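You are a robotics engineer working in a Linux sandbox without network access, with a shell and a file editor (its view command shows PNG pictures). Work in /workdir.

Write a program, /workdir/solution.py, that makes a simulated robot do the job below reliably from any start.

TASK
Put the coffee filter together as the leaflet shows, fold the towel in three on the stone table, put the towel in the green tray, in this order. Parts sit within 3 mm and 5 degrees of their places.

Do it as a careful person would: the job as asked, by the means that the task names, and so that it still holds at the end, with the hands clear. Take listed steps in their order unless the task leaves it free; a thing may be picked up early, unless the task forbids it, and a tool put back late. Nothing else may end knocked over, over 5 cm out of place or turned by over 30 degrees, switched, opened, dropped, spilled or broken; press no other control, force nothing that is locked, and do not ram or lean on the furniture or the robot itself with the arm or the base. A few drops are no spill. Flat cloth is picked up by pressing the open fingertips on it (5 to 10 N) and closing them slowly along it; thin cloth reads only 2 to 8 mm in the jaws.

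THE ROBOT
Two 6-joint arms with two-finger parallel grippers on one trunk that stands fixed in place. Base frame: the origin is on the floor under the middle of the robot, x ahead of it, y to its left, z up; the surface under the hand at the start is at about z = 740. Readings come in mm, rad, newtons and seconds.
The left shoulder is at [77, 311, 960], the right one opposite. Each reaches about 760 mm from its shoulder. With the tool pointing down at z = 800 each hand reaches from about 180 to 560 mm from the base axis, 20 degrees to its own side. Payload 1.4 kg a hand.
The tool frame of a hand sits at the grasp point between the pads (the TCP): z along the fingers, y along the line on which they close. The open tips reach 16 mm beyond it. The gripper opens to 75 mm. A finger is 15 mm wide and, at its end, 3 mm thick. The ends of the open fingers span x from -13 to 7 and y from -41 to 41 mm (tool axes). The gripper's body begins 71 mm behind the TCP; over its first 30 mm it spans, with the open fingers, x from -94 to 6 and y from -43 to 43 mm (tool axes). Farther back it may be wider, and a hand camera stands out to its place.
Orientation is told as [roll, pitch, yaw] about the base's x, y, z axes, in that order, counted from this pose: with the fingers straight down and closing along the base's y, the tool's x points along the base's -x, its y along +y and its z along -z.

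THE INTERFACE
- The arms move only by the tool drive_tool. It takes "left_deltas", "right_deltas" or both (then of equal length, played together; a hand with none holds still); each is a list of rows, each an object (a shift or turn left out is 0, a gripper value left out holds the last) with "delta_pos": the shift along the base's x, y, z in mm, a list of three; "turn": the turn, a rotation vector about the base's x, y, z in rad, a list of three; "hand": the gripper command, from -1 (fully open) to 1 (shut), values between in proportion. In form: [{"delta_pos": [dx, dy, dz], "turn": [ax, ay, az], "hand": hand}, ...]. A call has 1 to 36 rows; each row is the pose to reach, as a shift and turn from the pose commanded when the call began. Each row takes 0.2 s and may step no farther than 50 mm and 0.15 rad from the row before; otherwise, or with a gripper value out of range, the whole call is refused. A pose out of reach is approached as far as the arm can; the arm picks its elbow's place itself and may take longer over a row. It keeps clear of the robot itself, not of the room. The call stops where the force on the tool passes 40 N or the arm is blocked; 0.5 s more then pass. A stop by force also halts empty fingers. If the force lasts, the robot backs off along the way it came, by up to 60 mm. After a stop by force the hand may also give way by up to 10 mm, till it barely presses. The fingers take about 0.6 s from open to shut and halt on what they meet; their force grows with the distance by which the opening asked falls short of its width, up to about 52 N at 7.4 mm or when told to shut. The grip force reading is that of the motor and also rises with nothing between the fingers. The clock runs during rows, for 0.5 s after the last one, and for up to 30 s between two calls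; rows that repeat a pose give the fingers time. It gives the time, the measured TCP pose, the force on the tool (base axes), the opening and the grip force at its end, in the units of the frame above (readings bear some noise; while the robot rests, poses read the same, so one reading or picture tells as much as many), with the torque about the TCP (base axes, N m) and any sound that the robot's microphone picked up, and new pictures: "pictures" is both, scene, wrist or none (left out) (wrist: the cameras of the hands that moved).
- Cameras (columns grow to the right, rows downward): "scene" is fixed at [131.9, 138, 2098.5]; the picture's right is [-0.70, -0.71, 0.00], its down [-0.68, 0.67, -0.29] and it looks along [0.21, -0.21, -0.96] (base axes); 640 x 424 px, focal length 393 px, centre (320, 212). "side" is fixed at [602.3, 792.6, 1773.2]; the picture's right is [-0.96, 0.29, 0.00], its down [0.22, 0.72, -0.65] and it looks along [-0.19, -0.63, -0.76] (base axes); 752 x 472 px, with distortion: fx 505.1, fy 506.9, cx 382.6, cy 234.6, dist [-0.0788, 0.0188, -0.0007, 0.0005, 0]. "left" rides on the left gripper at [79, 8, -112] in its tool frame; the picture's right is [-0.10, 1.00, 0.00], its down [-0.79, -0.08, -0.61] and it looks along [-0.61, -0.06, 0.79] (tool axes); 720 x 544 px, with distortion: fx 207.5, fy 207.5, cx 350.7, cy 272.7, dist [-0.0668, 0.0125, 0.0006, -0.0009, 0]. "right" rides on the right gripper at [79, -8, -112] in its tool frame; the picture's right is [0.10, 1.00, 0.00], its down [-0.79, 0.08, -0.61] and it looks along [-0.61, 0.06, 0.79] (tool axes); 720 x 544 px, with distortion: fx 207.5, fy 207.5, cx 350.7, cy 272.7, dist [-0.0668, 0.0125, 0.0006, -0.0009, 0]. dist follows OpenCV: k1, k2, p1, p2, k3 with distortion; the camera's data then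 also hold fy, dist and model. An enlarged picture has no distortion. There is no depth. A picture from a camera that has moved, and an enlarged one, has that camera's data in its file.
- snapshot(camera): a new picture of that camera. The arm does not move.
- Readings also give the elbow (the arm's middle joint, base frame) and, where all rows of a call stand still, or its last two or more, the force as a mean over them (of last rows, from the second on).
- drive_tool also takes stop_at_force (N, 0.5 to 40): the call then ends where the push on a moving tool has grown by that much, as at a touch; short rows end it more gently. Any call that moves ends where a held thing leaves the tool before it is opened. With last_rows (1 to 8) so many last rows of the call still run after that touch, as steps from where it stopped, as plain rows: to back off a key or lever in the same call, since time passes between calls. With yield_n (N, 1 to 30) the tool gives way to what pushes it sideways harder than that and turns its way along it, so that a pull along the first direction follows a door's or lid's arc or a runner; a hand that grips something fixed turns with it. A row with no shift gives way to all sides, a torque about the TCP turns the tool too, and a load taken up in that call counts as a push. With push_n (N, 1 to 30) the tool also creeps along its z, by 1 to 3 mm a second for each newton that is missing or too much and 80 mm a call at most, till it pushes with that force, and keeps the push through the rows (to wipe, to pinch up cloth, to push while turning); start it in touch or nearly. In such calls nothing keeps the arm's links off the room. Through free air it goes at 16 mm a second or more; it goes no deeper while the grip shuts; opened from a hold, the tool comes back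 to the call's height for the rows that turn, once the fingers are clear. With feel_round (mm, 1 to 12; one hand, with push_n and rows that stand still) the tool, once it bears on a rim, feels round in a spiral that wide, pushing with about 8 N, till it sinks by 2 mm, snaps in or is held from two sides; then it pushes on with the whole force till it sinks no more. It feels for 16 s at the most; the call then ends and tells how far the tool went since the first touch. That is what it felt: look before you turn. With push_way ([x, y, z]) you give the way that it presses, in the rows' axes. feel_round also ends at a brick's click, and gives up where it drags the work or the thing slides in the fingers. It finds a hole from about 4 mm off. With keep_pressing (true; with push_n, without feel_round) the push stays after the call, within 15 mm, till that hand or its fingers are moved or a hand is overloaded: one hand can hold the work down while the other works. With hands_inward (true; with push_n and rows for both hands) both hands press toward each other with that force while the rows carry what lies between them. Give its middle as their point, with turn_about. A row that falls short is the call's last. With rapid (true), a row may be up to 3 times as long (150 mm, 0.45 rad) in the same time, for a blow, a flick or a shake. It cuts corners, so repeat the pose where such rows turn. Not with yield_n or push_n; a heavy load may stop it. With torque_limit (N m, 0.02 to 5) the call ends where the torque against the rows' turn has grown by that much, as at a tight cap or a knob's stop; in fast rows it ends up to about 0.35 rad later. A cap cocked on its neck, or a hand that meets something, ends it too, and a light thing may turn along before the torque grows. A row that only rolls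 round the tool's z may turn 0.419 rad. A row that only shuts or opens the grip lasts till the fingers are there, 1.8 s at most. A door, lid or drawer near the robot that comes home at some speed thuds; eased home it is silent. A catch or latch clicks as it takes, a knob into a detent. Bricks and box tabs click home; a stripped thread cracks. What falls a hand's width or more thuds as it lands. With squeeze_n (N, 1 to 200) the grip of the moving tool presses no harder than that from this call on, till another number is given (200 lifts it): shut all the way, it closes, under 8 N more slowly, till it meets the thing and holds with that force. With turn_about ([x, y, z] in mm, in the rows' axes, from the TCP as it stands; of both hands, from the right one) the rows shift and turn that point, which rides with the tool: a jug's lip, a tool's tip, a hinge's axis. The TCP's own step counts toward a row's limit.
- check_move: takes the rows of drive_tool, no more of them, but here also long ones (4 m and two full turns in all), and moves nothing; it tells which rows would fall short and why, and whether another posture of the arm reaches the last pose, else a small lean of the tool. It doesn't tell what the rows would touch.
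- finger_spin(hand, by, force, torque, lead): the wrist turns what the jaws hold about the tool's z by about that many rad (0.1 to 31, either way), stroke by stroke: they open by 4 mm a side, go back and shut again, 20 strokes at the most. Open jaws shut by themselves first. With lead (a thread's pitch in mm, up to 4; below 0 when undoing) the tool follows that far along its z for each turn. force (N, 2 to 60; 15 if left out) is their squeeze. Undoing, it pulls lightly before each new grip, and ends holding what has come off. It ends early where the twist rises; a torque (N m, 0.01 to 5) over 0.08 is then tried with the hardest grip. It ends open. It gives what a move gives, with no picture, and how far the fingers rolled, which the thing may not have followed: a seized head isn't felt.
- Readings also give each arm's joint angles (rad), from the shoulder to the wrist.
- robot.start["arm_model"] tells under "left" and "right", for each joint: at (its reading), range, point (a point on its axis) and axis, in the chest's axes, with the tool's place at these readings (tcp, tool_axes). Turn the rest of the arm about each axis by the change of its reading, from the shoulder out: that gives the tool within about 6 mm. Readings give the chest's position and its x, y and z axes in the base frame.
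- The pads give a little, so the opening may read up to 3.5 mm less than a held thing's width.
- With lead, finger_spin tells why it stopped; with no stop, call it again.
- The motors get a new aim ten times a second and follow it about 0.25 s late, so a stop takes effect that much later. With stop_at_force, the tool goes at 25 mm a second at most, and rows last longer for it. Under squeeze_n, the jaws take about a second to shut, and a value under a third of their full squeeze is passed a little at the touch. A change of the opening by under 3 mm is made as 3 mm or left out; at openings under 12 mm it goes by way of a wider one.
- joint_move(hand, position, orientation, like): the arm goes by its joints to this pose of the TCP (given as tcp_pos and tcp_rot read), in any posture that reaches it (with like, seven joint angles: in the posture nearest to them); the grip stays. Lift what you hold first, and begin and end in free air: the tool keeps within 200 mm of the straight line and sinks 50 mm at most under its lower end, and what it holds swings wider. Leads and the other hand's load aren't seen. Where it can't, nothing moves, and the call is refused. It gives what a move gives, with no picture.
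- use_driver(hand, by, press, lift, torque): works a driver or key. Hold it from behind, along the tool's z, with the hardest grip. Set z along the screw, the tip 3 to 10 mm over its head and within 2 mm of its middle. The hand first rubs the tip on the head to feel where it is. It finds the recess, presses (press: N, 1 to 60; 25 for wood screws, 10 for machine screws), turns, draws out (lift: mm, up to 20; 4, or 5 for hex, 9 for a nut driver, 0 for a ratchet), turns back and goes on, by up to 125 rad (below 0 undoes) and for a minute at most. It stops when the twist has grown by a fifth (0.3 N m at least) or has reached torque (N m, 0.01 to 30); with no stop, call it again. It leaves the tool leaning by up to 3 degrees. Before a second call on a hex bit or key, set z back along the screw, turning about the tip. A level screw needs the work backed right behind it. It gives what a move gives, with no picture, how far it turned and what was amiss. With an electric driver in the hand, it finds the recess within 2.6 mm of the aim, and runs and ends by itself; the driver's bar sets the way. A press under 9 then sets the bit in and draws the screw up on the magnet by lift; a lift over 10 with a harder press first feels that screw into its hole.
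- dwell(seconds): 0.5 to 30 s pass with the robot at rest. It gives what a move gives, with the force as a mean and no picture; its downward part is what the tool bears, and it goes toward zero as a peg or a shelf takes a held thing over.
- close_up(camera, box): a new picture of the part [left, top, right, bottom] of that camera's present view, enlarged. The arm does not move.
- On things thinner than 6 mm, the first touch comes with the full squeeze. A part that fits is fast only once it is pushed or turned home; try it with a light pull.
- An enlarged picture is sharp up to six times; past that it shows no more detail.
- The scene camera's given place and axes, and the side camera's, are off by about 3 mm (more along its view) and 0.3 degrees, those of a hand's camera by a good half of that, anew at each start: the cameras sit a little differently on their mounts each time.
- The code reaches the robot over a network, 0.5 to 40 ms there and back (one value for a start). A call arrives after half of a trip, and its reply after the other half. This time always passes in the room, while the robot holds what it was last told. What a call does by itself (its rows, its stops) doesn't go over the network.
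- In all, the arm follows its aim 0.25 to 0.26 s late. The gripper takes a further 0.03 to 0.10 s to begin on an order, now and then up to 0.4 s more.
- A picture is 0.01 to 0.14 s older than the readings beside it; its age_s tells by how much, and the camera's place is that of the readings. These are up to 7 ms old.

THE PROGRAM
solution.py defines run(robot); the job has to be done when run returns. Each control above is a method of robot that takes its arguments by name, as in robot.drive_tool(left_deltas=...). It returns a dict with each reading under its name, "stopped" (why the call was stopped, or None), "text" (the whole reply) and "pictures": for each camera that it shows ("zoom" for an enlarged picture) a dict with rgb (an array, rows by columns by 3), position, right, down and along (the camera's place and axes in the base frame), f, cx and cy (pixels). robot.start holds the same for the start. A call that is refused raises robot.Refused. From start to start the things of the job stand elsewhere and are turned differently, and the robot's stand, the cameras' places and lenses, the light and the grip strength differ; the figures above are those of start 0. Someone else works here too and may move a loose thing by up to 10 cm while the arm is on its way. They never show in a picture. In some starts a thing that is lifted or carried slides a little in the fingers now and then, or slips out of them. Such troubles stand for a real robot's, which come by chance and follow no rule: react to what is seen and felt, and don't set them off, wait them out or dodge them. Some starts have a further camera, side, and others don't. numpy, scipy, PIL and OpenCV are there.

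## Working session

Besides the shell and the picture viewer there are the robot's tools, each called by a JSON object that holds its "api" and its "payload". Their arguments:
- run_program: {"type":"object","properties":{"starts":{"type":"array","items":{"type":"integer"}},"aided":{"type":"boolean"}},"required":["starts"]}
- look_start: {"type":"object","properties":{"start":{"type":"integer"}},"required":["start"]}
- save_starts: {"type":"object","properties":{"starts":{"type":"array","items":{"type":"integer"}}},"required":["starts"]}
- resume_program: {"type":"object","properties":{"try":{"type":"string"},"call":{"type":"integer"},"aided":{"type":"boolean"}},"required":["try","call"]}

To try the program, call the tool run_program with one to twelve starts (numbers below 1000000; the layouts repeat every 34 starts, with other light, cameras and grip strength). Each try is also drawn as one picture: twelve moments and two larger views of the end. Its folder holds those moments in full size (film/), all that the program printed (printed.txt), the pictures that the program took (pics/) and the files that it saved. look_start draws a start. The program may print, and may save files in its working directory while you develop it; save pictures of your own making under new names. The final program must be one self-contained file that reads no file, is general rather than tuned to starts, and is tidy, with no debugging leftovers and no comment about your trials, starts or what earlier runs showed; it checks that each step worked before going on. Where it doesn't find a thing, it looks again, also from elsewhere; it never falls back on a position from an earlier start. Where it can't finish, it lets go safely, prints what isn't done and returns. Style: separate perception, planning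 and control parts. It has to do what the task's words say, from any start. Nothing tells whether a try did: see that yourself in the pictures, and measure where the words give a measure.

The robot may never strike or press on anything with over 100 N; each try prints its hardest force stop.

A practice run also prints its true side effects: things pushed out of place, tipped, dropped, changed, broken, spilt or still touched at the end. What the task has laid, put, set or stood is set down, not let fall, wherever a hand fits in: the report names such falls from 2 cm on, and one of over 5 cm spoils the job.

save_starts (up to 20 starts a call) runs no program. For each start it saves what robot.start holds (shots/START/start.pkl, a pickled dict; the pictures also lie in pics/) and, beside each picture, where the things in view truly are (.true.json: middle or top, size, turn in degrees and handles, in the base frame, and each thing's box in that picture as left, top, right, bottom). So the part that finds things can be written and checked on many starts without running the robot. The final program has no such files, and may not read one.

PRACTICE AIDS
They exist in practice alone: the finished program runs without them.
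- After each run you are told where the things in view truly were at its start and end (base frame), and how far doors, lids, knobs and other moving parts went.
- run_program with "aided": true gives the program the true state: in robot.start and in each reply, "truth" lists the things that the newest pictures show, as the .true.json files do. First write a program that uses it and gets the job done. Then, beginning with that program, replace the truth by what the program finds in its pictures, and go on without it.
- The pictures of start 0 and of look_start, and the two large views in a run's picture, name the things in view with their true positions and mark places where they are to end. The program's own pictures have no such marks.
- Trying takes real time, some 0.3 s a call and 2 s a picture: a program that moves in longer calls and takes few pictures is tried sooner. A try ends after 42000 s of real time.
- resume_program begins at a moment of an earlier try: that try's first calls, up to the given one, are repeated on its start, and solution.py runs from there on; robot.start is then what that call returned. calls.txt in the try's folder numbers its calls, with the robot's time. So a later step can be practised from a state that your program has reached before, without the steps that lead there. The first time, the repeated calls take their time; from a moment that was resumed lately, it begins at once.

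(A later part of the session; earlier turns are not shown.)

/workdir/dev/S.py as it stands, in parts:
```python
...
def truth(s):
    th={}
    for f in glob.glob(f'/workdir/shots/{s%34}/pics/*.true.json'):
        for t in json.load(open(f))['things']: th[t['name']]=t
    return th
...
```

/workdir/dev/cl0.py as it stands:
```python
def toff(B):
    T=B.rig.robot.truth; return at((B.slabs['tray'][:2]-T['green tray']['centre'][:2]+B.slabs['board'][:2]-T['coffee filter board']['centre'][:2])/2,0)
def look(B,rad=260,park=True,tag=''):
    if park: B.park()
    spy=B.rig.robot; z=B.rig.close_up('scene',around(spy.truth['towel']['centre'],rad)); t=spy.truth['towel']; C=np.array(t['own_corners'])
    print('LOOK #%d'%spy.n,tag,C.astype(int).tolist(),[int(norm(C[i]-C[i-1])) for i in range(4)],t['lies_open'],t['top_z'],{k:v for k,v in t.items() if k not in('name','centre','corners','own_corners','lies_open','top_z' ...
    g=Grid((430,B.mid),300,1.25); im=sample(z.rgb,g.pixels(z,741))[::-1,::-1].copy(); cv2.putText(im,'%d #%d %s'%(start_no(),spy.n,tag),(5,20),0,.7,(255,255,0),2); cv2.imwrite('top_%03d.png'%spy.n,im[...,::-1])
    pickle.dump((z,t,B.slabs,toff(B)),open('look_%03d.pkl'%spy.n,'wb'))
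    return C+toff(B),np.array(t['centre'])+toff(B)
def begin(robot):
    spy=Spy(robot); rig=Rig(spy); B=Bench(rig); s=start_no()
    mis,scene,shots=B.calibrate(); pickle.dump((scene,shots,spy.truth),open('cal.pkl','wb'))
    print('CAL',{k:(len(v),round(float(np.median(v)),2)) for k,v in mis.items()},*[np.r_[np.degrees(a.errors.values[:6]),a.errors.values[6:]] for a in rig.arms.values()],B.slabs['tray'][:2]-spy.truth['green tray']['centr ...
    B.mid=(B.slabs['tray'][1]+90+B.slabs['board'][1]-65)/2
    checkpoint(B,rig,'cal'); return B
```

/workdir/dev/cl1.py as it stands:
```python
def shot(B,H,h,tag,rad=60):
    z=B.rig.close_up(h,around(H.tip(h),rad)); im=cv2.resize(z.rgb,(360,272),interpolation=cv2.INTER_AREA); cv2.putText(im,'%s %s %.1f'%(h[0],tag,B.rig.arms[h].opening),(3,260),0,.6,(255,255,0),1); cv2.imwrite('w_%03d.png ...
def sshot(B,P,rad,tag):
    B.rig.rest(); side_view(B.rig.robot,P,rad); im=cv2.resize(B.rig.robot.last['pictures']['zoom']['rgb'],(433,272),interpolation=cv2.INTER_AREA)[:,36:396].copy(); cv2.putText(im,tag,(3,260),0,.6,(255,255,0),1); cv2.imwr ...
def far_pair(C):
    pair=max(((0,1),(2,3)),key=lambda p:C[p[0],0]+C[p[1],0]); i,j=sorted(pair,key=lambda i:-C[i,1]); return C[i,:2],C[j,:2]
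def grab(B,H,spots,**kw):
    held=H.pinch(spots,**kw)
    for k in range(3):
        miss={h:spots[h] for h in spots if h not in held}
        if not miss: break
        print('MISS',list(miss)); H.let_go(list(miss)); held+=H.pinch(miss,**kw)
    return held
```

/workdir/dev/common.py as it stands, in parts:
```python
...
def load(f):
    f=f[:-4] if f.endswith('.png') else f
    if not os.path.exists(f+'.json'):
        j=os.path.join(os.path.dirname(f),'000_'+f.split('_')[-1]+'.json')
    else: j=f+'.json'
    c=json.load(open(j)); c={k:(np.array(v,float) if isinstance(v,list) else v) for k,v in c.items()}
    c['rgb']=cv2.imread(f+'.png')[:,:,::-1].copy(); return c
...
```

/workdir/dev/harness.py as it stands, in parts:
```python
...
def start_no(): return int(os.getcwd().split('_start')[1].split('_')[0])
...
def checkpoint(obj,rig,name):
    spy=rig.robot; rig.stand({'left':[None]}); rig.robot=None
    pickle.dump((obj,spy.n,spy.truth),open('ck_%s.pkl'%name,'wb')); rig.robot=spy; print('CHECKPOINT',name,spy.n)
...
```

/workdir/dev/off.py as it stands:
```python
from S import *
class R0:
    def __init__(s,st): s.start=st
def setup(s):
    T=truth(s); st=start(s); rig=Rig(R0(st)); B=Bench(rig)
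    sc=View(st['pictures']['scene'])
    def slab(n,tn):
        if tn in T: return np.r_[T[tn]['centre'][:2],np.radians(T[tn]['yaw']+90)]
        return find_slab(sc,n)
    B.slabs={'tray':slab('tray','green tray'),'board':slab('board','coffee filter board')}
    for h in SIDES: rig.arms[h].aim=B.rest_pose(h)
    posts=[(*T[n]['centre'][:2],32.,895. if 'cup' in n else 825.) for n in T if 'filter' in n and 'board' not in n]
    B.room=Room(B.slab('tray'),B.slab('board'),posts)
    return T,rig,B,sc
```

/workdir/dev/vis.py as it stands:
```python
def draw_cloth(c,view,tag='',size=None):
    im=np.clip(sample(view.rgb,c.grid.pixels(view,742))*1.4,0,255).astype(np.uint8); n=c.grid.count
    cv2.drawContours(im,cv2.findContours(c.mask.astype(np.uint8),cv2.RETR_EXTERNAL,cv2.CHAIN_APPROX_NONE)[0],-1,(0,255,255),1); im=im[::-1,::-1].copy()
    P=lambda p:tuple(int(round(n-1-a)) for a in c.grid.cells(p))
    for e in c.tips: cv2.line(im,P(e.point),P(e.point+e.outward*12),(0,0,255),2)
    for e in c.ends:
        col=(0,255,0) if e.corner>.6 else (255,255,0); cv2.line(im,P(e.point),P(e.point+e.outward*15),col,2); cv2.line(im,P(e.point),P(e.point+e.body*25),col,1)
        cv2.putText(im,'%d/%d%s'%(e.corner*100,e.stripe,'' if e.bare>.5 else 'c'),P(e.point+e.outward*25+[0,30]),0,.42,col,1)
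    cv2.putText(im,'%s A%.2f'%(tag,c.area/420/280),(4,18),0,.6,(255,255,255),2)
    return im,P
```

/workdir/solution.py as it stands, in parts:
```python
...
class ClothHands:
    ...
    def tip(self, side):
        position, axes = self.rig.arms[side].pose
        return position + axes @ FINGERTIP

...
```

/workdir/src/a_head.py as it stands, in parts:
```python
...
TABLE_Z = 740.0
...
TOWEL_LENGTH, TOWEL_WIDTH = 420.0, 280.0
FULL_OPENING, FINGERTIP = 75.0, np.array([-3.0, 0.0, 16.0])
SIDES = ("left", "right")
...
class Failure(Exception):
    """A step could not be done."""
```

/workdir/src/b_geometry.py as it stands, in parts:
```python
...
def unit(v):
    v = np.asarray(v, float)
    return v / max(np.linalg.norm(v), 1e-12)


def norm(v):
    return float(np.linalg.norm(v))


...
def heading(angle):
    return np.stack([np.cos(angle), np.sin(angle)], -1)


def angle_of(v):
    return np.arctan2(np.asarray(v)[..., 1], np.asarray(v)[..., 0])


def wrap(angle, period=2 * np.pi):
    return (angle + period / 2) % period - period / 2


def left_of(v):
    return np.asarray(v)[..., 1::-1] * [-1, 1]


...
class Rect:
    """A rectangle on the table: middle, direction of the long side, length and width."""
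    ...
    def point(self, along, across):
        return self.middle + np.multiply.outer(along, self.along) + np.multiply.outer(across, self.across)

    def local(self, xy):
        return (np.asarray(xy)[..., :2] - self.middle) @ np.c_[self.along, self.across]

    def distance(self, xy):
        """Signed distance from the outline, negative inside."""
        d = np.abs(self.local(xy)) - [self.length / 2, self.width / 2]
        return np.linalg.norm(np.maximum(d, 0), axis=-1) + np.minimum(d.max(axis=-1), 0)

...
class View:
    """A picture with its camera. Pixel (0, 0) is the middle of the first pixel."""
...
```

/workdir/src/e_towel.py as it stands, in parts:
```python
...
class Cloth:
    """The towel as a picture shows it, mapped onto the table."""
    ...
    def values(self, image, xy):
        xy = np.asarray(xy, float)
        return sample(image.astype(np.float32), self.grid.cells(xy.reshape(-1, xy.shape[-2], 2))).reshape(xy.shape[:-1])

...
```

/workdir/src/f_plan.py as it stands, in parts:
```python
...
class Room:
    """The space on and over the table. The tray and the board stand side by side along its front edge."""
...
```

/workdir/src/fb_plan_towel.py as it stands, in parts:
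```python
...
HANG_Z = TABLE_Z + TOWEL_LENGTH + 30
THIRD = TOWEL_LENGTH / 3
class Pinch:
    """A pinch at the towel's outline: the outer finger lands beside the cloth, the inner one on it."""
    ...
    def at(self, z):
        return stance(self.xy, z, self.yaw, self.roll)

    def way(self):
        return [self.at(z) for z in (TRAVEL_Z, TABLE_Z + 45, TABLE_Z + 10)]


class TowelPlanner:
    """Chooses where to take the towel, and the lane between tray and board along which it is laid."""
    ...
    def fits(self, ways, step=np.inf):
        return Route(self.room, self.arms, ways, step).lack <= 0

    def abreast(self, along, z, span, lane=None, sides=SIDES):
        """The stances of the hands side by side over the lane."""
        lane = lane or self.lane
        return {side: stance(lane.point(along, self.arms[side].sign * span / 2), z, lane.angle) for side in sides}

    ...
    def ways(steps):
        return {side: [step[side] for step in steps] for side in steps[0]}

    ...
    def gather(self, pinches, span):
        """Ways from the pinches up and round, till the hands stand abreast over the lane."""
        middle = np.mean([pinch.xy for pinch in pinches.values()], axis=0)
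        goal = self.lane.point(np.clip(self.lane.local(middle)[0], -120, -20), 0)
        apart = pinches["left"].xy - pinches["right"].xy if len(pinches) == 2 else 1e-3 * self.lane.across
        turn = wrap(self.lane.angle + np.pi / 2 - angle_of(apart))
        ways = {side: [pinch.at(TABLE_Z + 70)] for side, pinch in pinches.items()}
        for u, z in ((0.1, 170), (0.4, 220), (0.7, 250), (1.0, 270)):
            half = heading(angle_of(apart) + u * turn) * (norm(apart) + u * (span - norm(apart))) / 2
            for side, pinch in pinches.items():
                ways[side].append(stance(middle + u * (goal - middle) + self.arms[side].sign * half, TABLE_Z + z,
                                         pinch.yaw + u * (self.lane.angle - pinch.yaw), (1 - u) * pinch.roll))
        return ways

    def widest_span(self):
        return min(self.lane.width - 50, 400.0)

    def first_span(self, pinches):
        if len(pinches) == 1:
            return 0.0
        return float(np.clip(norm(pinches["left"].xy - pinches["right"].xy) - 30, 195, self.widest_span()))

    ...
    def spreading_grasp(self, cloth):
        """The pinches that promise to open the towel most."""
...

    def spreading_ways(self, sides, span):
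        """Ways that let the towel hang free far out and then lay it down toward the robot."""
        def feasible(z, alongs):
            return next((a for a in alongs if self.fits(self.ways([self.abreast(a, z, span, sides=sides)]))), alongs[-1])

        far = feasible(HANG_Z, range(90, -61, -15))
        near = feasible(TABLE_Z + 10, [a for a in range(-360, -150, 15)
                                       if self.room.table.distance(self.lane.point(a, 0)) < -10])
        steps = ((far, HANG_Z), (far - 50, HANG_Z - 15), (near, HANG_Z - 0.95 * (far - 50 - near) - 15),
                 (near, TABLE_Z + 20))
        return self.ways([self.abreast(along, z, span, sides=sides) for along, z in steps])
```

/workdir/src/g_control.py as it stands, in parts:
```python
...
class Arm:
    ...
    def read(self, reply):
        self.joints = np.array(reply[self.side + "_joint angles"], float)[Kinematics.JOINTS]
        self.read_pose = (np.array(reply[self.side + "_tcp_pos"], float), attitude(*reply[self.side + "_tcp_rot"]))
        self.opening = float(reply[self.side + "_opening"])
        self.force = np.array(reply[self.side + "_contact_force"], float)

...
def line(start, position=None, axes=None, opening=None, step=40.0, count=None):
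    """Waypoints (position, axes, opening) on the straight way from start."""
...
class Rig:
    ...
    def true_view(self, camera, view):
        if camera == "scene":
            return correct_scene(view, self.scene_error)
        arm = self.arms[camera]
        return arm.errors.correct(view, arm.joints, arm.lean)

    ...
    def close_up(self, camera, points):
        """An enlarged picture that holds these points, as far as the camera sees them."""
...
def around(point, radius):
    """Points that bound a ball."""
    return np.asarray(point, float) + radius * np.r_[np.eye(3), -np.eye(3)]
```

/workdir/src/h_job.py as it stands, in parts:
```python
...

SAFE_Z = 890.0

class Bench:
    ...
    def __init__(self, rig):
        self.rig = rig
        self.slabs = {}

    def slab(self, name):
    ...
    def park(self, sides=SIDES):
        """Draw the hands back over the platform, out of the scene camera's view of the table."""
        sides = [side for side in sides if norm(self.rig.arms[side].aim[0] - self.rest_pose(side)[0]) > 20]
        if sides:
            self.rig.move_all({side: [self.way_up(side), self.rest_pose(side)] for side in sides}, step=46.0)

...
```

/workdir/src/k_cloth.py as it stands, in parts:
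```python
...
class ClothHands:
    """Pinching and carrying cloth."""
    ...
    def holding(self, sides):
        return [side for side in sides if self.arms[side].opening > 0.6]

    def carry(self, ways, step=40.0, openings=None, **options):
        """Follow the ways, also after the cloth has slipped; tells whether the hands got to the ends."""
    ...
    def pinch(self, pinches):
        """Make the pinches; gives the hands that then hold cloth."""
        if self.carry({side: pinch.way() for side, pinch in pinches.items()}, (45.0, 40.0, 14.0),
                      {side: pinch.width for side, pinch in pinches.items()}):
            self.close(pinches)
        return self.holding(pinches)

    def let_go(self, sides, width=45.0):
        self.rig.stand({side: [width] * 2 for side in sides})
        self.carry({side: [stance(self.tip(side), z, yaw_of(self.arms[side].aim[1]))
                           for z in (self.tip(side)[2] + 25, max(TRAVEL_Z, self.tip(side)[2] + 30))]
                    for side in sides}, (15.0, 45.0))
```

```bash
cd /workdir && python3 - <<'P'
s=open('src/fb_plan_towel.py').read()
a=s.index("    def spreading_ways")
s=s[:a]+'''    def spreading_ways(self, sides, span):
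        """Ways that let the towel hang free far out and then lay it down toward the robot."""
        def first_fit(places):
            return next((place for place in places if self.fits(self.ways([self.abreast(*place, sides=sides)]))),
                        places[-1])

        far, _, _ = first_fit([(along, HANG_Z, span) for along in range(90, -61, -15)])
        near, _, narrow = first_fit([(along, TABLE_Z + 10, min(span, most)) for along in range(-360, -220, 15)
                                     for most in (300, 255, 210)
                                     if self.room.table.distance(self.lane.point(along, 0)) < -10])
        steps = [(far, HANG_Z, span)] + [(far - 50 + u * (near - far + 50), HANG_Z - 15 + 0.95 * u * (near - far + 50),
                                          width) for u, width in ((0, span), (0.6, span), (1, narrow))]
        return self.ways([self.abreast(*step, sides=sides) for step in steps + [(near, TABLE_Z + 20, narrow)]])

    def hem_grasp(self, hem, span=None):
        """Untwisted pinches at both corners of a hem that lies away from the robot, or None."""
        pinches = {}
        for side, edge in zip(SIDES, hem):
            yaw = angle_of(edge.outward * self.arms[side].sign) - np.pi / 2
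            pinches[side] = next((p for p in self.pinches(side, edge) if abs(wrap(p.yaw - yaw)) < 0.1), None)
        if not all(pinches.values()):
            return None
        lift = self.gather(pinches, span) if span else {side: [] for side in SIDES}
        return pinches if self.fits({side: pinches[side].way() + lift[side] for side in SIDES}, 60.0) else None
'''
s=s.replace('''        if len(pinches) == 1:
            return 0.0
''','''        if len(pinches) == 1:
            return self.lane.width - 270
''')
s=s.replace('''        goal = self.lane.point(np.clip(self.lane.local(middle)[0], -120, -20), 0)
        apart = pinches["left"].xy - pinches["right"].xy if len(pinches) == 2 else 1e-3 * self.lane.across
''','''        goal = self.lane.point(np.clip(self.lane.local(middle)[0], -120, -20), 0)
        apart = pinches["left"].xy - pinches["right"].xy if len(pinches) == 2 else 0.001 * self.lane.across
''')
open('src/fb_plan_towel.py','w').write(s)
s=open('src/h_job.py').read()
s=s.replace('''        self.slabs = {}
''','''        self.slabs, self.posts = {}, []

    @property
    def room(self):
        return Room(self.slab("tray"), self.slab("board"), self.posts)
''').replace("SAFE_Z = 890.0","SAFE_Z = TRAVEL_Z + FINGERTIP[2]")
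open('src/h_job.py','w').write(s)
P
cat > src/m_towel_job.py <<'E'


# ======================================================================== the job: the towel

class TowelJob:
    """Open the towel, fold it in three and lay it in the tray."""

    SPAN = TOWEL_WIDTH - 2 * Pinch.BITE

    def __init__(self, bench):
        self.bench, self.rig = bench, bench.rig
        self.hands = ClothHands(bench)
        bench.park()
        self.planner = TowelPlanner(bench.room, self.rig.arms)

    def look(self, middle=None, half=330.0):
        room = self.bench.room
        middle = self.planner.lane.point(-110, 0) if middle is None else middle
        view = self.rig.close_up("scene", around(at(middle, TABLE_Z), half))
        return Cloth(view, middle, half, lambda xy: (room.table.distance(xy) > 25) | (room.board.distance(xy) < 4))

    def take(self, pinches):
        """Pinch, trying a hand that misses once more; lets go of all if one stays empty."""
        held = self.hands.pinch(pinches)
        missed = {side: pinch for side, pinch in pinches.items() if side not in held}
        if missed:
            self.hands.let_go(missed)
            held += self.hands.pinch(missed)
        if len(held) < len(pinches):
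            self.planner.missed += [pinch.edge.point for side, pinch in pinches.items() if side not in held]
            self.hands.let_go(pinches)
        return len(held) == len(pinches)

    def pull_taut(self, span):
        """Draw the hands apart till the cloth between them pulls; gives their distance."""
        planner, lane = self.planner, self.planner.lane
        along, z = lane.local(self.hands.tip("left"))[0], self.hands.tip("left")[2]
        if span < planner.widest_span() - 20:
            self.hands.carry(planner.ways([planner.abreast(along, z, span + 12)]))
            self.hands.carry(planner.ways([planner.abreast(along, z, planner.widest_span())]), 5.0, stop_at_force=6.0)
            span = norm(self.hands.tip("left") - self.hands.tip("right")) - 8 * bool(self.rig.stopped)
        return span

    def spread(self, cloth):
        """Let the towel hang from one or two places of its outline and lay it out."""
        pinches = self.planner.spreading_grasp(cloth)
        if pinches is None:
            raise Failure("no hand can take the towel where it lies")
        if self.take(pinches):
            self.planner.missed = []
            span = self.planner.first_span(pinches)
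            self.hands.carry(self.planner.gather(pinches, span))
            if len(self.hands.holding(pinches)) == 2:
                span = self.pull_taut(span)
            self.hands.carry(self.planner.spreading_ways(list(pinches), span))
            self.hands.let_go(pinches)

    def first_fold(self, pinches):
        """Hang the towel from a hem, lay two thirds of it down and turn the last third back over them."""
        planner = self.planner
        if not self.take(pinches):
            return False
        self.hands.carry(planner.gather(pinches, self.SPAN))
        self.hands.carry(planner.ways([planner.abreast(along, z, self.SPAN) for along, z in (
            (30, HANG_Z), (-10, HANG_Z - 35), (-2 * THIRD - 20, TABLE_Z + THIRD - 25))]))
        hems = self.look().hems()
        far = planner.lane
        if hems:
            far = hem_frame(hems[0])
        self.hands.carry(planner.ways([planner.abreast(along, z, self.SPAN, far) for along, z in (
            (-2 * THIRD + 50, TABLE_Z + 100), (-THIRD - Pinch.INSET - 30, TABLE_Z + 45),
            (-THIRD - Pinch.INSET, TABLE_Z + 10))]), 25.0)
        whole = len(self.hands.holding(SIDES)) == 2
        self.hands.let_go(SIDES)
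        return whole

    def second_fold(self, hem):
        planner, far = self.planner, hem_frame(hem)
        pinches = planner.hem_grasp(hem)
        if not pinches or not self.take(pinches):
            return False
        self.hands.carry(planner.ways([planner.abreast(along, z, self.SPAN, far) for along, z in (
            (-Pinch.INSET - 15, TABLE_Z + 40), (-THIRD / 2 - 10, TABLE_Z + 90), (-THIRD, TABLE_Z + 112),
            (-1.5 * THIRD, TABLE_Z + 92), (-2 * THIRD + Pinch.INSET + 25, TABLE_Z + 45),
            (-2 * THIRD + Pinch.INSET + 8, TABLE_Z + 14))]), 25.0)
        whole = len(self.hands.holding(SIDES)) == 2
        self.hands.let_go(SIDES)
        return whole


def hem_frame(hem):
    """A frame in the middle of a short edge that points out of the cloth."""
    left, right = (edge.point for edge in hem)
    outward = -left_of(unit(left - right))
    return Rect((left + right) / 2 + STRIPE_INSET * outward, angle_of(outward), 0, 0)
E
cat > dev/tw.py <<'E'
exec(open('/workdir/dev/vis.py').read())
def posts_from_truth(B):
    T=B.rig.robot.truth; B.posts=[(*(np.array(T[n]['centre'])+toff(B))[:2],32.,895. if 'cup' in n else 825.) for n in T if 'filter' in n and 'board' not in n]
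_look=TowelJob.look
def dev_look(self,*a,**k):
    c=_look(self,*a,**k); spy=self.rig.robot; v=self.rig.true_view('scene',View(spy.last['pictures']['zoom'])); t=spy.truth['towel']; C=np.array(t['own_corners'])+toff(self.bench)
    im,P=draw_cloth(c,v,'%d #%d %s o%.2f'%(start_no(),spy.n,getattr(self,'tag',''),t['lies_open']))
    for i,p in enumerate(C): cv2.putText(im,str(i),P(p),0,.5,(255,0,255),2)
    TowelJob.im=(im,P,'top_%03d.png'%spy.n); cv2.imwrite(TowelJob.im[2],im[...,::-1])
    print('LOOK #%d'%spy.n,getattr(self,'tag',''),np.c_[self.planner.lane.local(C),C[:,2]-740].astype(int).tolist(),[int(norm(C[i]-C[i-1])) for i in range(4)],t['lies_open'],t['top_z'],'hems',len(c.hems()))
    pickle.dump((v,t,self.bench.slabs,toff(self.bench),c.grid.origin),open('look_%03d.pkl'%spy.n,'wb'))
    return c
TowelJob.look=dev_look
_pinch=ClothHands.pinch
def dev_pinch(self,pinches):
    im,P,f=TowelJob.im
    for h,p in pinches.items():
        d=left_of(heading(p.yaw))*p.width/2; cv2.line(im,P(p.xy-d),P(p.xy+d),(0,0,0),3); cv2.putText(im,h[0].upper(),P(p.xy+d),0,.6,(0,0,0),2)
    cv2.imwrite(f,im[...,::-1]); held=_pinch(self,pinches)
    for h,p in pinches.items():
        print('PINCH',h,'flat' if p.edge.flat else 'stripe' if p.edge.stripe else 'tip','roll %.3f bite %d'%(p.roll,p.bite),'op',self.arms[h].opening,'err',np.r_[(self.tip(h)[:2]-p.xy)@np.c_[p.edge.outward,left_of(p.edge.outward)],self.tip(h)[2]-740])
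        if p.edge.flat and DEV.get('shots'): shot(self.bench,self,h,'r%.2f'%abs(p.roll),45)
    return held
ClothHands.pinch=dev_pinch
DEV={}
E
cat > dev/e11.py <<'E'
def run(robot):
    B=begin(robot); rig=B.rig; posts_from_truth(B); J=TowelJob(B); DEV['shots']=1
    Pinch.ROLL=[0.0,0.04,0.08][start_no()%3]
    for k in range(6):
        J.tag='s%d'%k; B.park(); c=J.look()
        g=next(filter(None,(J.planner.hem_grasp(h,J.SPAN) for h in c.hems())),None)
        if not g: J.spread(c); continue
        checkpoint(B,rig,'hem'); J.tag='held'; J.first_fold(g); B.park(); J.tag='f1'; c=J.look(); checkpoint(B,rig,'f1')
        hems=[h for h in c.hems() if J.planner.lane.local(h[0].point)[0]>-90]
        if hems:
            J.second_fold(hems[0]); B.park(); J.tag='f2'; J.look(); checkpoint(B,rig,'f2'); return
    B.park(); J.tag='end'; J.look()
E
dev/mk.sh harness.py cl0.py cl1.py tw.py e11.py && cd dev && python3 - <<'P'
from off import *
exec(open('vis.py').read())
import glob
for f in sorted(glob.glob('/workdir/runs/012_start*/look_*.pkl'))[:30]:
    s=int(f.split('start')[1].split('/')[0]); T,rig,B,sc=setup(s); z,t,slabs,off=pickle.load(open(f,'rb'))
    P=TowelPlanner(B.room,rig.arms); room=B.room
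    c=Cloth(z,P.lane.point(-110,0),330,lambda xy:(room.table.distance(xy)>25)|(room.board.distance(xy)<4)); t0=time.time()
    g=P.spreading_grasp(c); hs=[P.hem_grasp(h,216) for h in c.hems()]
    print(f[14:],g and {h:(p.xy.round(),round(p.yaw,1),round(p.edge.corner,1)) for h,p in g.items()},[bool(h) for h in hs],round(time.time()-t0,1))
P
```

```text
Traceback (most recent call last):
  File "<stdin>", line 5, in <module>
  File "/workdir/dev/off.py", line 13, in setup
    B.room=Room(B.slab('tray'),B.slab('board'),posts)
    ^^^^^^
AttributeError: property 'room' of 'Bench' object has no setter
```

```bash
cd /workdir/dev && sed -i 's/    B.room=Room(B.slab(.tray.),B.slab(.board.),posts)/    B.posts=posts/' off.py && cat > t6.py <<'P'
from off import *
exec(open('vis.py').read())
import glob
for f in sorted(glob.glob('/workdir/runs/012_start*/look_*.pkl'))[:30]:
    s=int(f.split('start')[1].split('/')[0]); T,rig,B,sc=setup(s); z,t,slabs,off=pickle.load(open(f,'rb'))
    P=TowelPlanner(B.room,rig.arms); room=B.room
    c=Cloth(z,P.lane.point(-110,0),330,lambda xy:(room.table.distance(xy)>25)|(room.board.distance(xy)<4)); t0=time.time()
    g=P.spreading_grasp(c); hs=[P.hem_grasp(h,216) for h in c.hems()]
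    print(f[14:],g and {h:(p.xy.round(),round(p.yaw,1),round(p.edge.corner,1)) for h,p in g.items()},[bool(h) for h in hs],round(time.time()-t0,1))
P
python3 t6.py 2>&1 | sed 's/np.float64//g; s/array//g'
```

```text
012_start2/look_050.pkl {'left': (([568.,  84.]), (-0.0), 0.2), 'right': (([ 536., -122.]), (-0.5), 0.0)} [] 0.1
012_start2/look_065.pkl {'right': (([ 417., -208.]), (-0.5), 0.9), 'left': (([418.,   1.]), (-2.0), 0.6)} [] 0.1
012_start2/look_080.pkl {'right': (([ 423., -226.]), (-0.4), 0.8), 'left': (([264.,  86.]), (-0.2), 0.0)} [] 0.0
012_start2/look_095.pkl {'left': (([515.,  59.]), (0.2), 0.4), 'right': (([ 502., -188.]), (-0.2), 0.7)} [] 0.0
012_start2/look_111.pkl {'right': (([ 499., -131.]), (0.2), 0.9), 'left': (([442., 120.]), (0.3), 0.9)} [True] 0.0
012_start2/look_122.pkl {'right': (([ 499., -134.]), (0.2), 0.9), 'left': (([452., 123.]), (0.1), 0.9)} [True] 0.0
012_start2/look_138.pkl {'left': (([566.,  29.]), (-0.1), 0.8), 'right': (([ 531., -227.]), (-0.2), 0.8)} [True] 0.0
012_start24/look_050.pkl {'left': (([373.,  22.]), (0.7), 0.3), 'right': (([ 460., -149.]), (-0.3), 0.0)} [] 0.0
012_start24/look_065.pkl {'left': (([321., 151.]), (0.6), 0.1), 'right': (([434., -23.]), (-0.5), 0.5)} [] 0.0
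012_start24/look_074.pkl {'left': (([466.,  65.]), (-1.7), 0.0)} [] 0.0
012_start24/look_083.pkl {'left': (([467.,  67.]), (-1.6), 0.0)} [] 0.0
012_start24/look_092.pkl {'left': (([467.,  67.]), (-1.6), 0.0)} [] 0.0
012_start24/look_095.pkl {'left': (([467.,  68.]), (-1.7), 0.0)} [] 0.0
012_start28/look_050.pkl {'left': (([394., 110.]), (0.1), 0.0), 'right': (([516., -63.]), (-0.1), 0.0)} [] 0.0
012_start28/look_066.pkl {'right': (([383., -35.]), (-0.5), 0.2), 'left': (([325., 159.]), (0.5), 0.0)} [] 0.1
012_start28/look_076.pkl {'right': (([364., -37.]), (-0.7), 0.2), 'left': (([326., 146.]), (0.4), 0.0)} [] 0.1
012_start28/look_085.pkl {'left': (([369., -30.]), (-0.7), 0.2)} [] 0.0
012_start28/look_094.pkl {'right': (([362., -26.]), (-0.6), 0.2), 'left': (([330., 156.]), (0.3), 0.0)} [] 0.1
012_start28/look_095.pkl {'right': (([362., -26.]), (-0.6), 0.2), 'left': (([330., 156.]), (0.3), 0.0)} [] 0.1
012_start4/look_050.pkl {'left': (([425.,  -8.]), (-0.3), 0.1), 'right': (([ 577., -134.]), (1.3), 0.0)} [] 0.1
012_start4/look_061.pkl {'left': (([407.,   4.]), (-0.5), 0.5), 'right': (([ 576., -136.]), (1.2), 0.0)} [] 0.0
012_start4/look_076.pkl {'left': (([253.,  72.]), (0.1), 0.2), 'right': (([ 487., -104.]), (0.1), 0.0)} [] 0.0
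012_start4/look_091.pkl {'left': (([538.,  33.]), (-0.6), 0.9), 'right': (([368., -95.]), (-1.3), 0.6)} [] 0.0
012_start4/look_092.pkl {'left': (([538.,  32.]), (-0.6), 0.9), 'right': (([368., -95.]), (-1.3), 0.6)} [] 0.0
```

```bash
cd /workdir && cat > dev/z_wrap.py <<'E'

_run=run
def run(robot):
    import traceback
    try: _run(robot)
    except Exception: print('EXC',traceback.format_exc())
E
cat > dev/mk.sh <<'E'
#!/bin/bash
# usage: mk.sh [dev files...] -> solution.py = src/*.py + dev files
cd /workdir/dev; if [ $# -gt 0 ]; then cat $(LC_ALL=C ls ../src/*.py) "$@" z_wrap.py; else cat $(LC_ALL=C ls ../src/*.py); fi > /workdir/solution.py; python3 -m py_compile /workdir/solution.py
E
dev/mk.sh harness.py cl0.py cl1.py tw.py e11.py; LC_ALL=C ls src
```

```text
a_head.py
b_geometry.py
d_room.py
e_towel.py
f_plan.py
fb_plan_towel.py
g_control.py
h_job.py
k_cloth.py
m_towel_job.py
```

{"api": "run_program", "payload": {"starts": [0,1,2,3,4,5,7,10,12,18,21,22], "aided": true}}

```text
start 0: the program ran to its end; ended at 252 s after 122 calls; force stops 0; side effects: none; picture: runs/016_start0/film.png
truly, at the start (base frame, mm): plain filter cup middle [513.0, 236.0, 777.0], turned -84.0 degrees; pierced filter chamber middle [397.0, 287.0, 779.0], turned 83.0 degrees; filter plunger middle [232.0, 169.0, 773.0], turned 129.0 degrees; filter lid middle [407.0, 206.0, 761.0], turned 90.0 degrees; towel middle [470.0, -72.0, 768.0], its own corners [[510.0, -87.0, 741.0], [473.0, -181.0, 741.0], [502.0, -144.0, 776.0], [420.0, -24.0, 743.0]], 16% lying open; stone table top [545.0, -100.0, 740.0], turned -90.0 degrees; towel tray top [346.0, -455.0, 744.0], turned -83.0 degrees; coffee filter board middle [372.0, 206.0, 744.0], turned -90.0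 degrees; green tray middle [346.0, -455.0, 751.0], turned -83.0 degrees
truly, at the end (base frame, mm): plain filter cup middle [513.0, 236.0, 777.0], turned -84.0 degrees; pierced filter chamber middle [397.0, 287.0, 779.0], turned 83.0 degrees; filter plunger middle [232.0, 169.0, 773.0], turned 129.0 degrees; filter lid middle [407.0, 206.0, 761.0], turned 90.0 degrees; towel middle [202.0, -51.0, 753.0], its own corners [[187.0, -170.0, 741.0], [151.0, -183.0, 749.0], [285.0, -13.0, 741.0], [188.0, 84.0, 741.0]], 29% lying open; stone table top [545.0, -100.0, 740.0], turned -90.0 degrees; towel tray top [346.0, -455.0, 744.0], turned -83.0 degrees; green tray middle [346.0, -455.0, 751.0], turned -83.0 degrees; coffee filter board middle [372.0, 206.0, 744.0], turned -90.0 degrees

start 1: the program ran to its end; ended at 255 s after 125 calls; force stops 0; side effects: none; picture: runs/016_start1/film.png
truly, at the start (base frame, mm): plain filter cup middle [474.0, 285.0, 777.0], turned 165.0 degrees; pierced filter chamber middle [317.0, 235.0, 782.0], turned 90.0 degrees; filter plunger middle [238.0, 181.0, 773.0], turned -36.0 degrees; filter lid middle [428.0, 164.0, 760.0], turned -167.0 degrees; towel middle [431.0, -143.0, 763.0], its own corners [[503.0, -146.0, 741.0], [474.0, -235.0, 741.0], [437.0, -254.0, 765.0], [358.0, -108.0, 741.0]], 23% lying open; stone table top [545.0, -100.0, 740.0], turned -90.0 degrees; towel tray top [370.0, -391.0, 744.0], turned -110.0 degrees; green tray middle [370.0, -391.0, 751.0], turned -110.0 degrees; coffee filter board middle [352.0, 235.0, 744.0], turned -90.0 degrees
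truly, at the end (base frame, mm): plain filter cup middle [474.0, 285.0, 777.0], turned 165.0 degrees; pierced filter chamber middle [317.0, 235.0, 782.0], turned 90.0 degrees; filter plunger middle [238.0, 181.0, 773.0], turned -36.0 degrees; filter lid middle [428.0, 164.0, 760.0], turned -167.0 degrees; towel middle [231.0, -65.0, 751.0], its own corners [[194.0, 17.0, 741.0], [221.0, 98.0, 741.0], [171.0, -119.0, 744.0], [213.0, -192.0, 741.0]], 35% lying open; stone table top [545.0, -100.0, 740.0], turned -90.0 degrees; towel tray top [370.0, -391.0, 744.0], turned -110.0 degrees; green tray middle [370.0, -391.0, 751.0], turned -110.0 degrees; coffee filter board middle [352.0, 235.0, 744.0], turned -90.0 degrees

start 2: the program ran to its end; ended at 92 s after 63 calls; force stops 0; side effects: checked towel on the floor; picture: runs/016_start2/film.png
truly, at the start (base frame, mm): plain filter cup middle [568.0, 279.0, 775.0], turned -71.0 degrees; pierced filter chamber middle [372.0, 250.0, 782.0], turned 91.0 degrees; filter plunger middle [272.0, 287.0, 773.0], turned 126.0 degrees; filter lid middle [468.0, 203.0, 761.0], turned 41.0 degrees; towel middle [516.0, -14.0, 763.0], its own corners [[558.0, -32.0, 741.0], [512.0, -127.0, 741.0], [546.0, -94.0, 769.0], [583.0, 88.0, 741.0]], 22% lying open; stone table top [595.0, -50.0, 740.0], turned -90.0 degrees; towel tray top [387.0, -386.0, 744.0], turned -93.0 degrees; coffee filter board middle [407.0, 251.0, 744.0], turned -89.0 degrees; green tray middle [387.0, -386.0, 751.0], turned -93.0 degrees
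truly, at the end (base frame, mm): plain filter cup middle [568.0, 279.0, 775.0], turned -71.0 degrees; pierced filter chamber middle [372.0, 250.0, 782.0], turned 91.0 degrees; filter plunger middle [272.0, 287.0, 773.0], turned 126.0 degrees; filter lid middle [468.0, 203.0, 761.0], turned 41.0 degrees; towel middle [206.0, -59.0, 47.0], its own corners [[185.0, -167.0, 63.0], [244.0, -208.0, 1.0], [221.0, -112.0, 1.0], [154.0, 95.0, 47.0]], 31% lying open; stone table top [595.0, -50.0, 740.0], turned -90.0 degrees; towel tray top [387.0, -386.0, 744.0], turned -93.0 degrees; green tray middle [387.0, -386.0, 751.0], turned -93.0 degrees; coffee filter board middle [407.0, 251.0, 744.0], turned -89.0 degrees

start 3: the program ran to its end; ended at 261 s after 129 calls; force stops 0; side effects: none; picture: runs/016_start3/film.png
truly, at the start (base frame, mm): plain filter cup middle [529.0, 259.0, 777.0], turned 46.0 degrees; pierced filter chamber middle [270.0, 186.0, 778.0], turned 159.0 degrees; filter plunger middle [275.0, 320.0, 773.0], turned -148.0 degrees; filter lid middle [423.0, 205.0, 761.0], turned -79.0 degrees; towel middle [511.0, -59.0, 766.0], its own corners [[550.0, -69.0, 741.0], [499.0, -154.0, 741.0], [540.0, -127.0, 770.0], [462.0, 35.0, 741.0]], 17% lying open; stone table top [595.0, -50.0, 740.0], turned -90.0 degrees; towel tray top [417.0, -341.0, 744.0], turned -88.0 degrees; coffee filter board middle [402.0, 267.0, 744.0], turned -93.0 degrees; green tray middle [417.0, -341.0, 751.0], turned -88.0 degrees
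truly, at the end (base frame, mm): plain filter cup middle [529.0, 259.0, 777.0], turned 46.0 degrees; pierced filter chamber middle [270.0, 186.0, 778.0], turned 159.0 degrees; filter plunger middle [275.0, 320.0, 773.0], turned -148.0 degrees; filter lid middle [423.0, 205.0, 761.0], turned -79.0 degrees; towel middle [229.0, -34.0, 754.0], its own corners [[233.0, -151.0, 744.0], [243.0, -23.0, 741.0], [275.0, 93.0, 757.0], [294.0, 5.0, 757.0]], 25% lying open; stone table top [595.0, -50.0, 740.0], turned -90.0 degrees; towel tray top [417.0, -341.0, 744.0], turned -88.0 degrees; green tray middle [417.0, -341.0, 751.0], turned -88.0 degrees; coffee filter board middle [402.0, 267.0, 744.0], turned -93.0 degrees

start 4: the program ran to its end; ended at 234 s after 117 calls; force stops 0; side effects: none; picture: runs/016_start4/film.png
truly, at the start (base frame, mm): plain filter cup middle [577.0, 276.0, 777.0], turned -28.0 degrees; pierced filter chamber middle [318.0, 240.0, 782.0], turned -114.0 degrees; filter plunger middle [294.0, 323.0, 773.0], turned -167.0 degrees; filter lid middle [466.0, 300.0, 761.0], turned 93.0 degrees; towel middle [499.0, -58.0, 761.0], its own corners [[565.0, -69.0, 741.0], [538.0, -157.0, 741.0], [508.0, -147.0, 765.0], [416.0, 2.0, 741.0]], 23% lying open; stone table top [595.0, -50.0, 740.0], turned -90.0 degrees; towel tray top [393.0, -372.0, 744.0], turned -97.0 degrees; coffee filter board middle [431.0, 298.0, 744.0], turned -87.0 degrees; green tray middle [393.0, -372.0, 751.0], turned -97.0 degrees
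truly, at the end (base frame, mm): plain filter cup middle [577.0, 276.0, 777.0], turned -28.0 degrees; pierced filter chamber middle [318.0, 240.0, 782.0], turned -114.0 degrees; filter plunger middle [294.0, 323.0, 773.0], turned -167.0 degrees; filter lid middle [466.0, 300.0, 761.0], turned 93.0 degrees; towel middle [399.0, 172.0, 756.0], its own corners [[508.0, 195.0, 741.0], [571.0, 204.0, 748.0], [246.0, 132.0, 743.0], [300.0, 153.0, 741.0]], 27% lying open; stone table top [595.0, -50.0, 740.0], turned -90.0 degrees; towel tray top [393.0, -372.0, 744.0], turned -97.0 degrees; green tray middle [393.0, -372.0, 751.0], turned -97.0 degrees; coffee filter board middle [431.0, 298.0, 744.0], turned -87.0 degrees

start 5: the program ran to its end; ended at 185 s after 97 calls; force stops 0; side effects: checked towel on the floor; picture: runs/016_start5/film.png
truly, at the start (base frame, mm): plain filter cup middle [520.0, 223.0, 777.0], turned -105.0 degrees; pierced filter chamber middle [410.0, 92.0, 779.0], turned 19.0 degrees; filter plunger middle [330.0, 228.0, 773.0], turned -115.0 degrees; filter lid middle [554.0, 114.0, 758.0], turned -5.0 degrees; towel middle [460.0, -211.0, 760.0], its own corners [[526.0, -224.0, 741.0], [477.0, -284.0, 741.0], [451.0, -330.0, 753.0], [359.0, -89.0, 741.0]], 29% lying open; stone table top [595.0, -150.0, 740.0], turned -90.0 degrees; towel tray top [441.0, -485.0, 744.0], turned -75.0 degrees; coffee filter board middle [406.0, 174.0, 744.0], turned -84.0 degrees; green tray middle [441.0, -485.0, 751.0], turned -75.0 degrees
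truly, at the end (base frame, mm): plain filter cup middle [520.0, 223.0, 777.0], turned -105.0 degrees; pierced filter chamber middle [410.0, 92.0, 779.0], turned 19.0 degrees; filter plunger middle [330.0, 228.0, 773.0], turned -115.0 degrees; filter lid middle [554.0, 114.0, 758.0], turned -5.0 degrees; towel middle [203.0, -190.0, 18.0], its own corners [[95.0, -351.0, 1.0], [144.0, -218.0, 1.0], [268.0, 2.0, 14.0], [212.0, -230.0, 32.0]], 27% lying open; stone table top [595.0, -150.0, 740.0], turned -90.0 degrees; towel tray top [441.0, -485.0, 744.0], turned -75.0 degrees; coffee filter board middle [406.0, 174.0, 744.0], turned -84.0 degrees; green tray middle [441.0, -485.0, 751.0], turned -75.0 degrees

start 7: the program ran to its end; ended at 96 s after 62 calls; force stops 0; side effects: checked towel on the floor; picture: runs/016_start7/film.png
truly, at the start (base frame, mm): plain filter cup middle [532.0, 343.0, 777.0], turned 176.0 degrees; pierced filter chamber middle [377.0, 298.0, 779.0], turned 85.0 degrees; filter plunger middle [290.0, 422.0, 773.0], turned -11.0 degrees; filter lid middle [479.0, 430.0, 761.0], turned 159.0 degrees; towel middle [408.0, 105.0, 769.0], its own corners [[452.0, 114.0, 741.0], [429.0, 12.0, 741.0], [441.0, 10.0, 760.0], [335.0, 156.0, 749.0]], 16% lying open; stone table top [595.0, 50.0, 740.0], turned -90.0 degrees; towel tray top [413.0, -200.0, 744.0], turned -87.0 degrees; coffee filter board middle [406.0, 384.0, 744.0], turned -83.0 degrees; green tray middle [413.0, -200.0, 751.0], turned -87.0 degrees
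truly, at the end (base frame, mm): plain filter cup middle [532.0, 343.0, 777.0], turned 176.0 degrees; pierced filter chamber middle [377.0, 298.0, 779.0], turned 85.0 degrees; filter plunger middle [290.0, 422.0, 773.0], turned -11.0 degrees; filter lid middle [479.0, 430.0, 761.0], turned 159.0 degrees; towel middle [178.0, 73.0, 50.0], its own corners [[130.0, 270.0, 1.0], [90.0, 127.0, 55.0], [172.0, -157.0, 47.0], [265.0, 48.0, 1.0]], 33% lying open; stone table top [595.0, 50.0, 740.0], turned -90.0 degrees; towel tray top [413.0, -200.0, 744.0], turned -87.0 degrees; coffee filter board middle [406.0, 384.0, 744.0], turned -83.0 degrees; green tray middle [413.0, -200.0, 751.0], turned -87.0 degrees

start 10: the program ran to its end; ended at 268 s after 129 calls; force stops 0; side effects: none; picture: runs/016_start10/film.png
truly, at the start (base frame, mm): plain filter cup middle [511.0, 220.0, 777.0], turned -24.0 degrees; pierced filter chamber middle [294.0, 216.0, 782.0], turned -155.0 degrees; filter plunger middle [509.0, 129.0, 771.0], turned 77.0 degrees; filter lid middle [414.0, 207.0, 761.0], turned 88.0 degrees; towel middle [448.0, -122.0, 766.0], its own corners [[490.0, -137.0, 741.0], [479.0, -233.0, 741.0], [466.0, -190.0, 757.0], [443.0, 1.0, 741.0]], 18% lying open; stone table top [545.0, -100.0, 740.0], turned -90.0 degrees; towel tray top [386.0, -439.0, 744.0], turned -104.0 degrees; coffee filter board middle [379.0, 208.0, 744.0], turned -92.0 degrees; green tray middle [386.0, -439.0, 751.0], turned -104.0 degrees
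truly, at the end (base frame, mm): plain filter cup middle [511.0, 220.0, 777.0], turned -24.0 degrees; pierced filter chamber middle [294.0, 216.0, 782.0], turned -155.0 degrees; filter plunger middle [509.0, 129.0, 771.0], turned 77.0 degrees; filter lid middle [414.0, 207.0, 761.0], turned 88.0 degrees; towel middle [265.0, -21.0, 754.0], its own corners [[451.0, -11.0, 741.0], [393.0, -66.0, 753.0], [229.0, -32.0, 763.0], [257.0, 23.0, 742.0]], 31% lying open; stone table top [545.0, -100.0, 740.0], turned -90.0 degrees; towel tray top [386.0, -439.0, 744.0], turned -104.0 degrees; coffee filter board middle [379.0, 208.0, 744.0], turned -92.0 degrees; green tray middle [386.0, -439.0, 751.0], turned -104.0 degrees

start 12: the program ran to its end; ended at 118 s after 70 calls; force stops 0; side effects: checked towel is still touched; picture: runs/016_start12/film.png
truly, at the start (base frame, mm): plain filter cup middle [502.0, 264.0, 777.0], turned 50.0 degrees; pierced filter chamber middle [341.0, 327.0, 782.0], turned 78.0 degrees; filter plunger middle [239.0, 368.0, 773.0], turned 149.0 degrees; filter lid middle [492.0, 373.0, 758.0], turned -17.0 degrees; towel middle [447.0, -10.0, 764.0], its own corners [[492.0, -22.0, 741.0], [464.0, -126.0, 741.0], [477.0, -89.0, 764.0], [478.0, 102.0, 741.0]], 21% lying open; stone table top [545.0, 0.0, 740.0], turned -90.0 degrees; towel tray top [337.0, -246.0, 744.0], turned -89.0 degrees; green tray middle [337.0, -246.0, 751.0], turned -89.0 degrees; coffee filter board middle [375.0, 320.0, 744.0], turned -102.0 degrees
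truly, at the end (base frame, mm): plain filter cup middle [502.0, 264.0, 777.0], turned 50.0 degrees; pierced filter chamber middle [341.0, 327.0, 782.0], turned 78.0 degrees; filter plunger middle [239.0, 368.0, 773.0], turned 149.0 degrees; filter lid middle [492.0, 373.0, 758.0], turned -17.0 degrees; towel middle [205.0, 43.0, 751.0], its own corners [[333.0, -55.0, 741.0], [202.0, -110.0, 741.0], [205.0, -12.0, 789.0], [216.0, 176.0, 742.0]], 33% lying open; stone table top [545.0, 0.0, 740.0], turned -90.0 degrees; towel tray top [337.0, -246.0, 744.0], turned -89.0 degrees; green tray middle [337.0, -246.0, 751.0], turned -89.0 degrees; coffee filter board middle [375.0, 320.0, 744.0], turned -102.0 degrees

start 18: the program ran to its end; ended at 157 s after 90 calls; force stops 0; side effects: none; picture: runs/016_start18/film.png
truly, at the start (base frame, mm): plain filter cup middle [522.0, 301.0, 777.0], turned 0.0 degrees; pierced filter chamber middle [450.0, 219.0, 778.0], turned 78.0 degrees; filter plunger middle [273.0, 354.0, 773.0], turned -101.0 degrees; filter lid middle [354.0, 268.0, 761.0], turned 75.0 degrees; towel middle [335.0, 17.0, 764.0], its own corners [[394.0, 20.0, 741.0], [385.0, -72.0, 741.0], [361.0, -94.0, 742.0], [269.0, 21.0, 757.0]], 18% lying open; stone table top [545.0, 0.0, 740.0], turned -90.0 degrees; towel tray top [370.0, -239.0, 744.0], turned -105.0 degrees; coffee filter board middle [385.0, 307.0, 744.0], turned -94.0 degrees; green tray middle [370.0, -239.0, 751.0], turned -105.0 degrees
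truly, at the end (base frame, mm): plain filter cup middle [522.0, 301.0, 777.0], turned 0.0 degrees; pierced filter chamber middle [450.0, 219.0, 779.0], turned 78.0 degrees; filter plunger middle [273.0, 354.0, 773.0], turned -101.0 degrees; filter lid middle [354.0, 268.0, 761.0], turned 75.0 degrees; towel middle [276.0, 120.0, 748.0], its own corners [[285.0, 155.0, 741.0], [467.0, 112.0, 741.0], [178.0, -59.0, 753.0], [166.0, 114.0, 741.0]], 52% lying open; stone table top [545.0, 0.0, 740.0], turned -90.0 degrees; towel tray top [370.0, -239.0, 744.0], turned -105.0 degrees; coffee filter board middle [385.0, 307.0, 744.0], turned -94.0 degrees; coffee filter leaflet middle [828.0, 235.0, 873.0], turned -94.0 degrees; green tray middle [370.0, -239.0, 751.0], turned -105.0 degrees
solution.py:586: RuntimeWarning: Mean of empty slice.
  tips.append(Edge(tip, tip - near.mean(axis=0)))
  ret = um.true_divide(

start 21: the program ran to its end; ended at 92 s after 63 calls; force stops 0; side effects: checked towel on the floor; picture: runs/016_start21/film.png
truly, at the start (base frame, mm): plain filter cup middle [505.0, 348.0, 777.0], turned 122.0 degrees; pierced filter chamber middle [379.0, 295.0, 782.0], turned -157.0 degrees; filter plunger middle [305.0, 430.0, 771.0], turned 129.0 degrees; filter lid middle [268.0, 295.0, 758.0], turned -113.0 degrees; towel middle [484.0, 71.0, 764.0], its own corners [[532.0, 60.0, 741.0], [515.0, -48.0, 741.0], [507.0, -15.0, 758.0], [495.0, 210.0, 741.0]], 21% lying open; stone table top [595.0, 50.0, 740.0], turned -90.0 degrees; towel tray top [420.0, -183.0, 744.0], turned -88.0 degrees; coffee filter board middle [432.0, 350.0, 744.0], turned -93.0 degrees; green tray middle [420.0, -183.0, 751.0], turned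 -88.0 degrees
truly, at the end (base frame, mm): plain filter cup middle [505.0, 348.0, 777.0], turned 122.0 degrees; pierced filter chamber middle [379.0, 295.0, 782.0], turned -157.0 degrees; filter plunger middle [305.0, 430.0, 771.0], turned 129.0 degrees; filter lid middle [268.0, 295.0, 758.0], turned -113.0 degrees; towel middle [239.0, 89.0, 31.0], its own corners [[306.0, 201.0, 25.0], [242.0, 74.0, 72.0], [267.0, -65.0, 1.0], [324.0, 198.0, 6.0]], 29% lying open; stone table top [595.0, 50.0, 740.0], turned -90.0 degrees; towel tray top [420.0, -183.0, 744.0], turned -88.0 degrees; coffee filter board middle [432.0, 350.0, 744.0], turned -93.0 degrees; green tray middle [420.0, -183.0, 751.0], turned -88.0 degrees

start 22: the program ran to its end; ended at 189 s after 94 calls; force stops 0; side effects: checked towel on the floor; picture: runs/016_start22/film.png
truly, at the start (base frame, mm): plain filter cup middle [549.0, 227.0, 777.0], turned -105.0 degrees; pierced filter chamber middle [441.0, 234.0, 782.0], turned 107.0 degrees; filter plunger middle [300.0, 336.0, 771.0], turned 175.0 degrees; filter lid middle [278.0, 183.0, 758.0], turned -88.0 degrees; towel middle [459.0, -85.0, 767.0], its own corners [[502.0, -104.0, 741.0], [451.0, -160.0, 741.0], [502.0, -169.0, 756.0], [407.0, -60.0, 799.0]], 15% lying open; stone table top [595.0, -50.0, 740.0], turned -90.0 degrees; towel tray top [420.0, -320.0, 744.0], turned -72.0 degrees; coffee filter board middle [430.0, 260.0, 744.0], turned -90.0 degrees; green tray middle [420.0, -320.0, 751.0], turned -72.0 degrees
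truly, at the end (base frame, mm): plain filter cup middle [549.0, 227.0, 777.0], turned -105.0 degrees; pierced filter chamber middle [441.0, 234.0, 782.0], turned 107.0 degrees; filter plunger middle [300.0, 336.0, 771.0], turned 175.0 degrees; filter lid middle [278.0, 183.0, 758.0], turned -88.0 degrees; towel middle [188.0, -53.0, 55.0], its own corners [[80.0, -189.0, 47.0], [153.0, -61.0, 85.0], [241.0, 104.0, 1.0], [157.0, -92.0, 48.0]], 29% lying open; stone table top [595.0, -50.0, 740.0], turned -90.0 degrees; towel tray top [420.0, -320.0, 744.0], turned -72.0 degrees; green tray middle [420.0, -320.0, 751.0], turned -72.0 degrees; coffee filter board middle [430.0, 260.0, 744.0], turned -90.0 degrees
```

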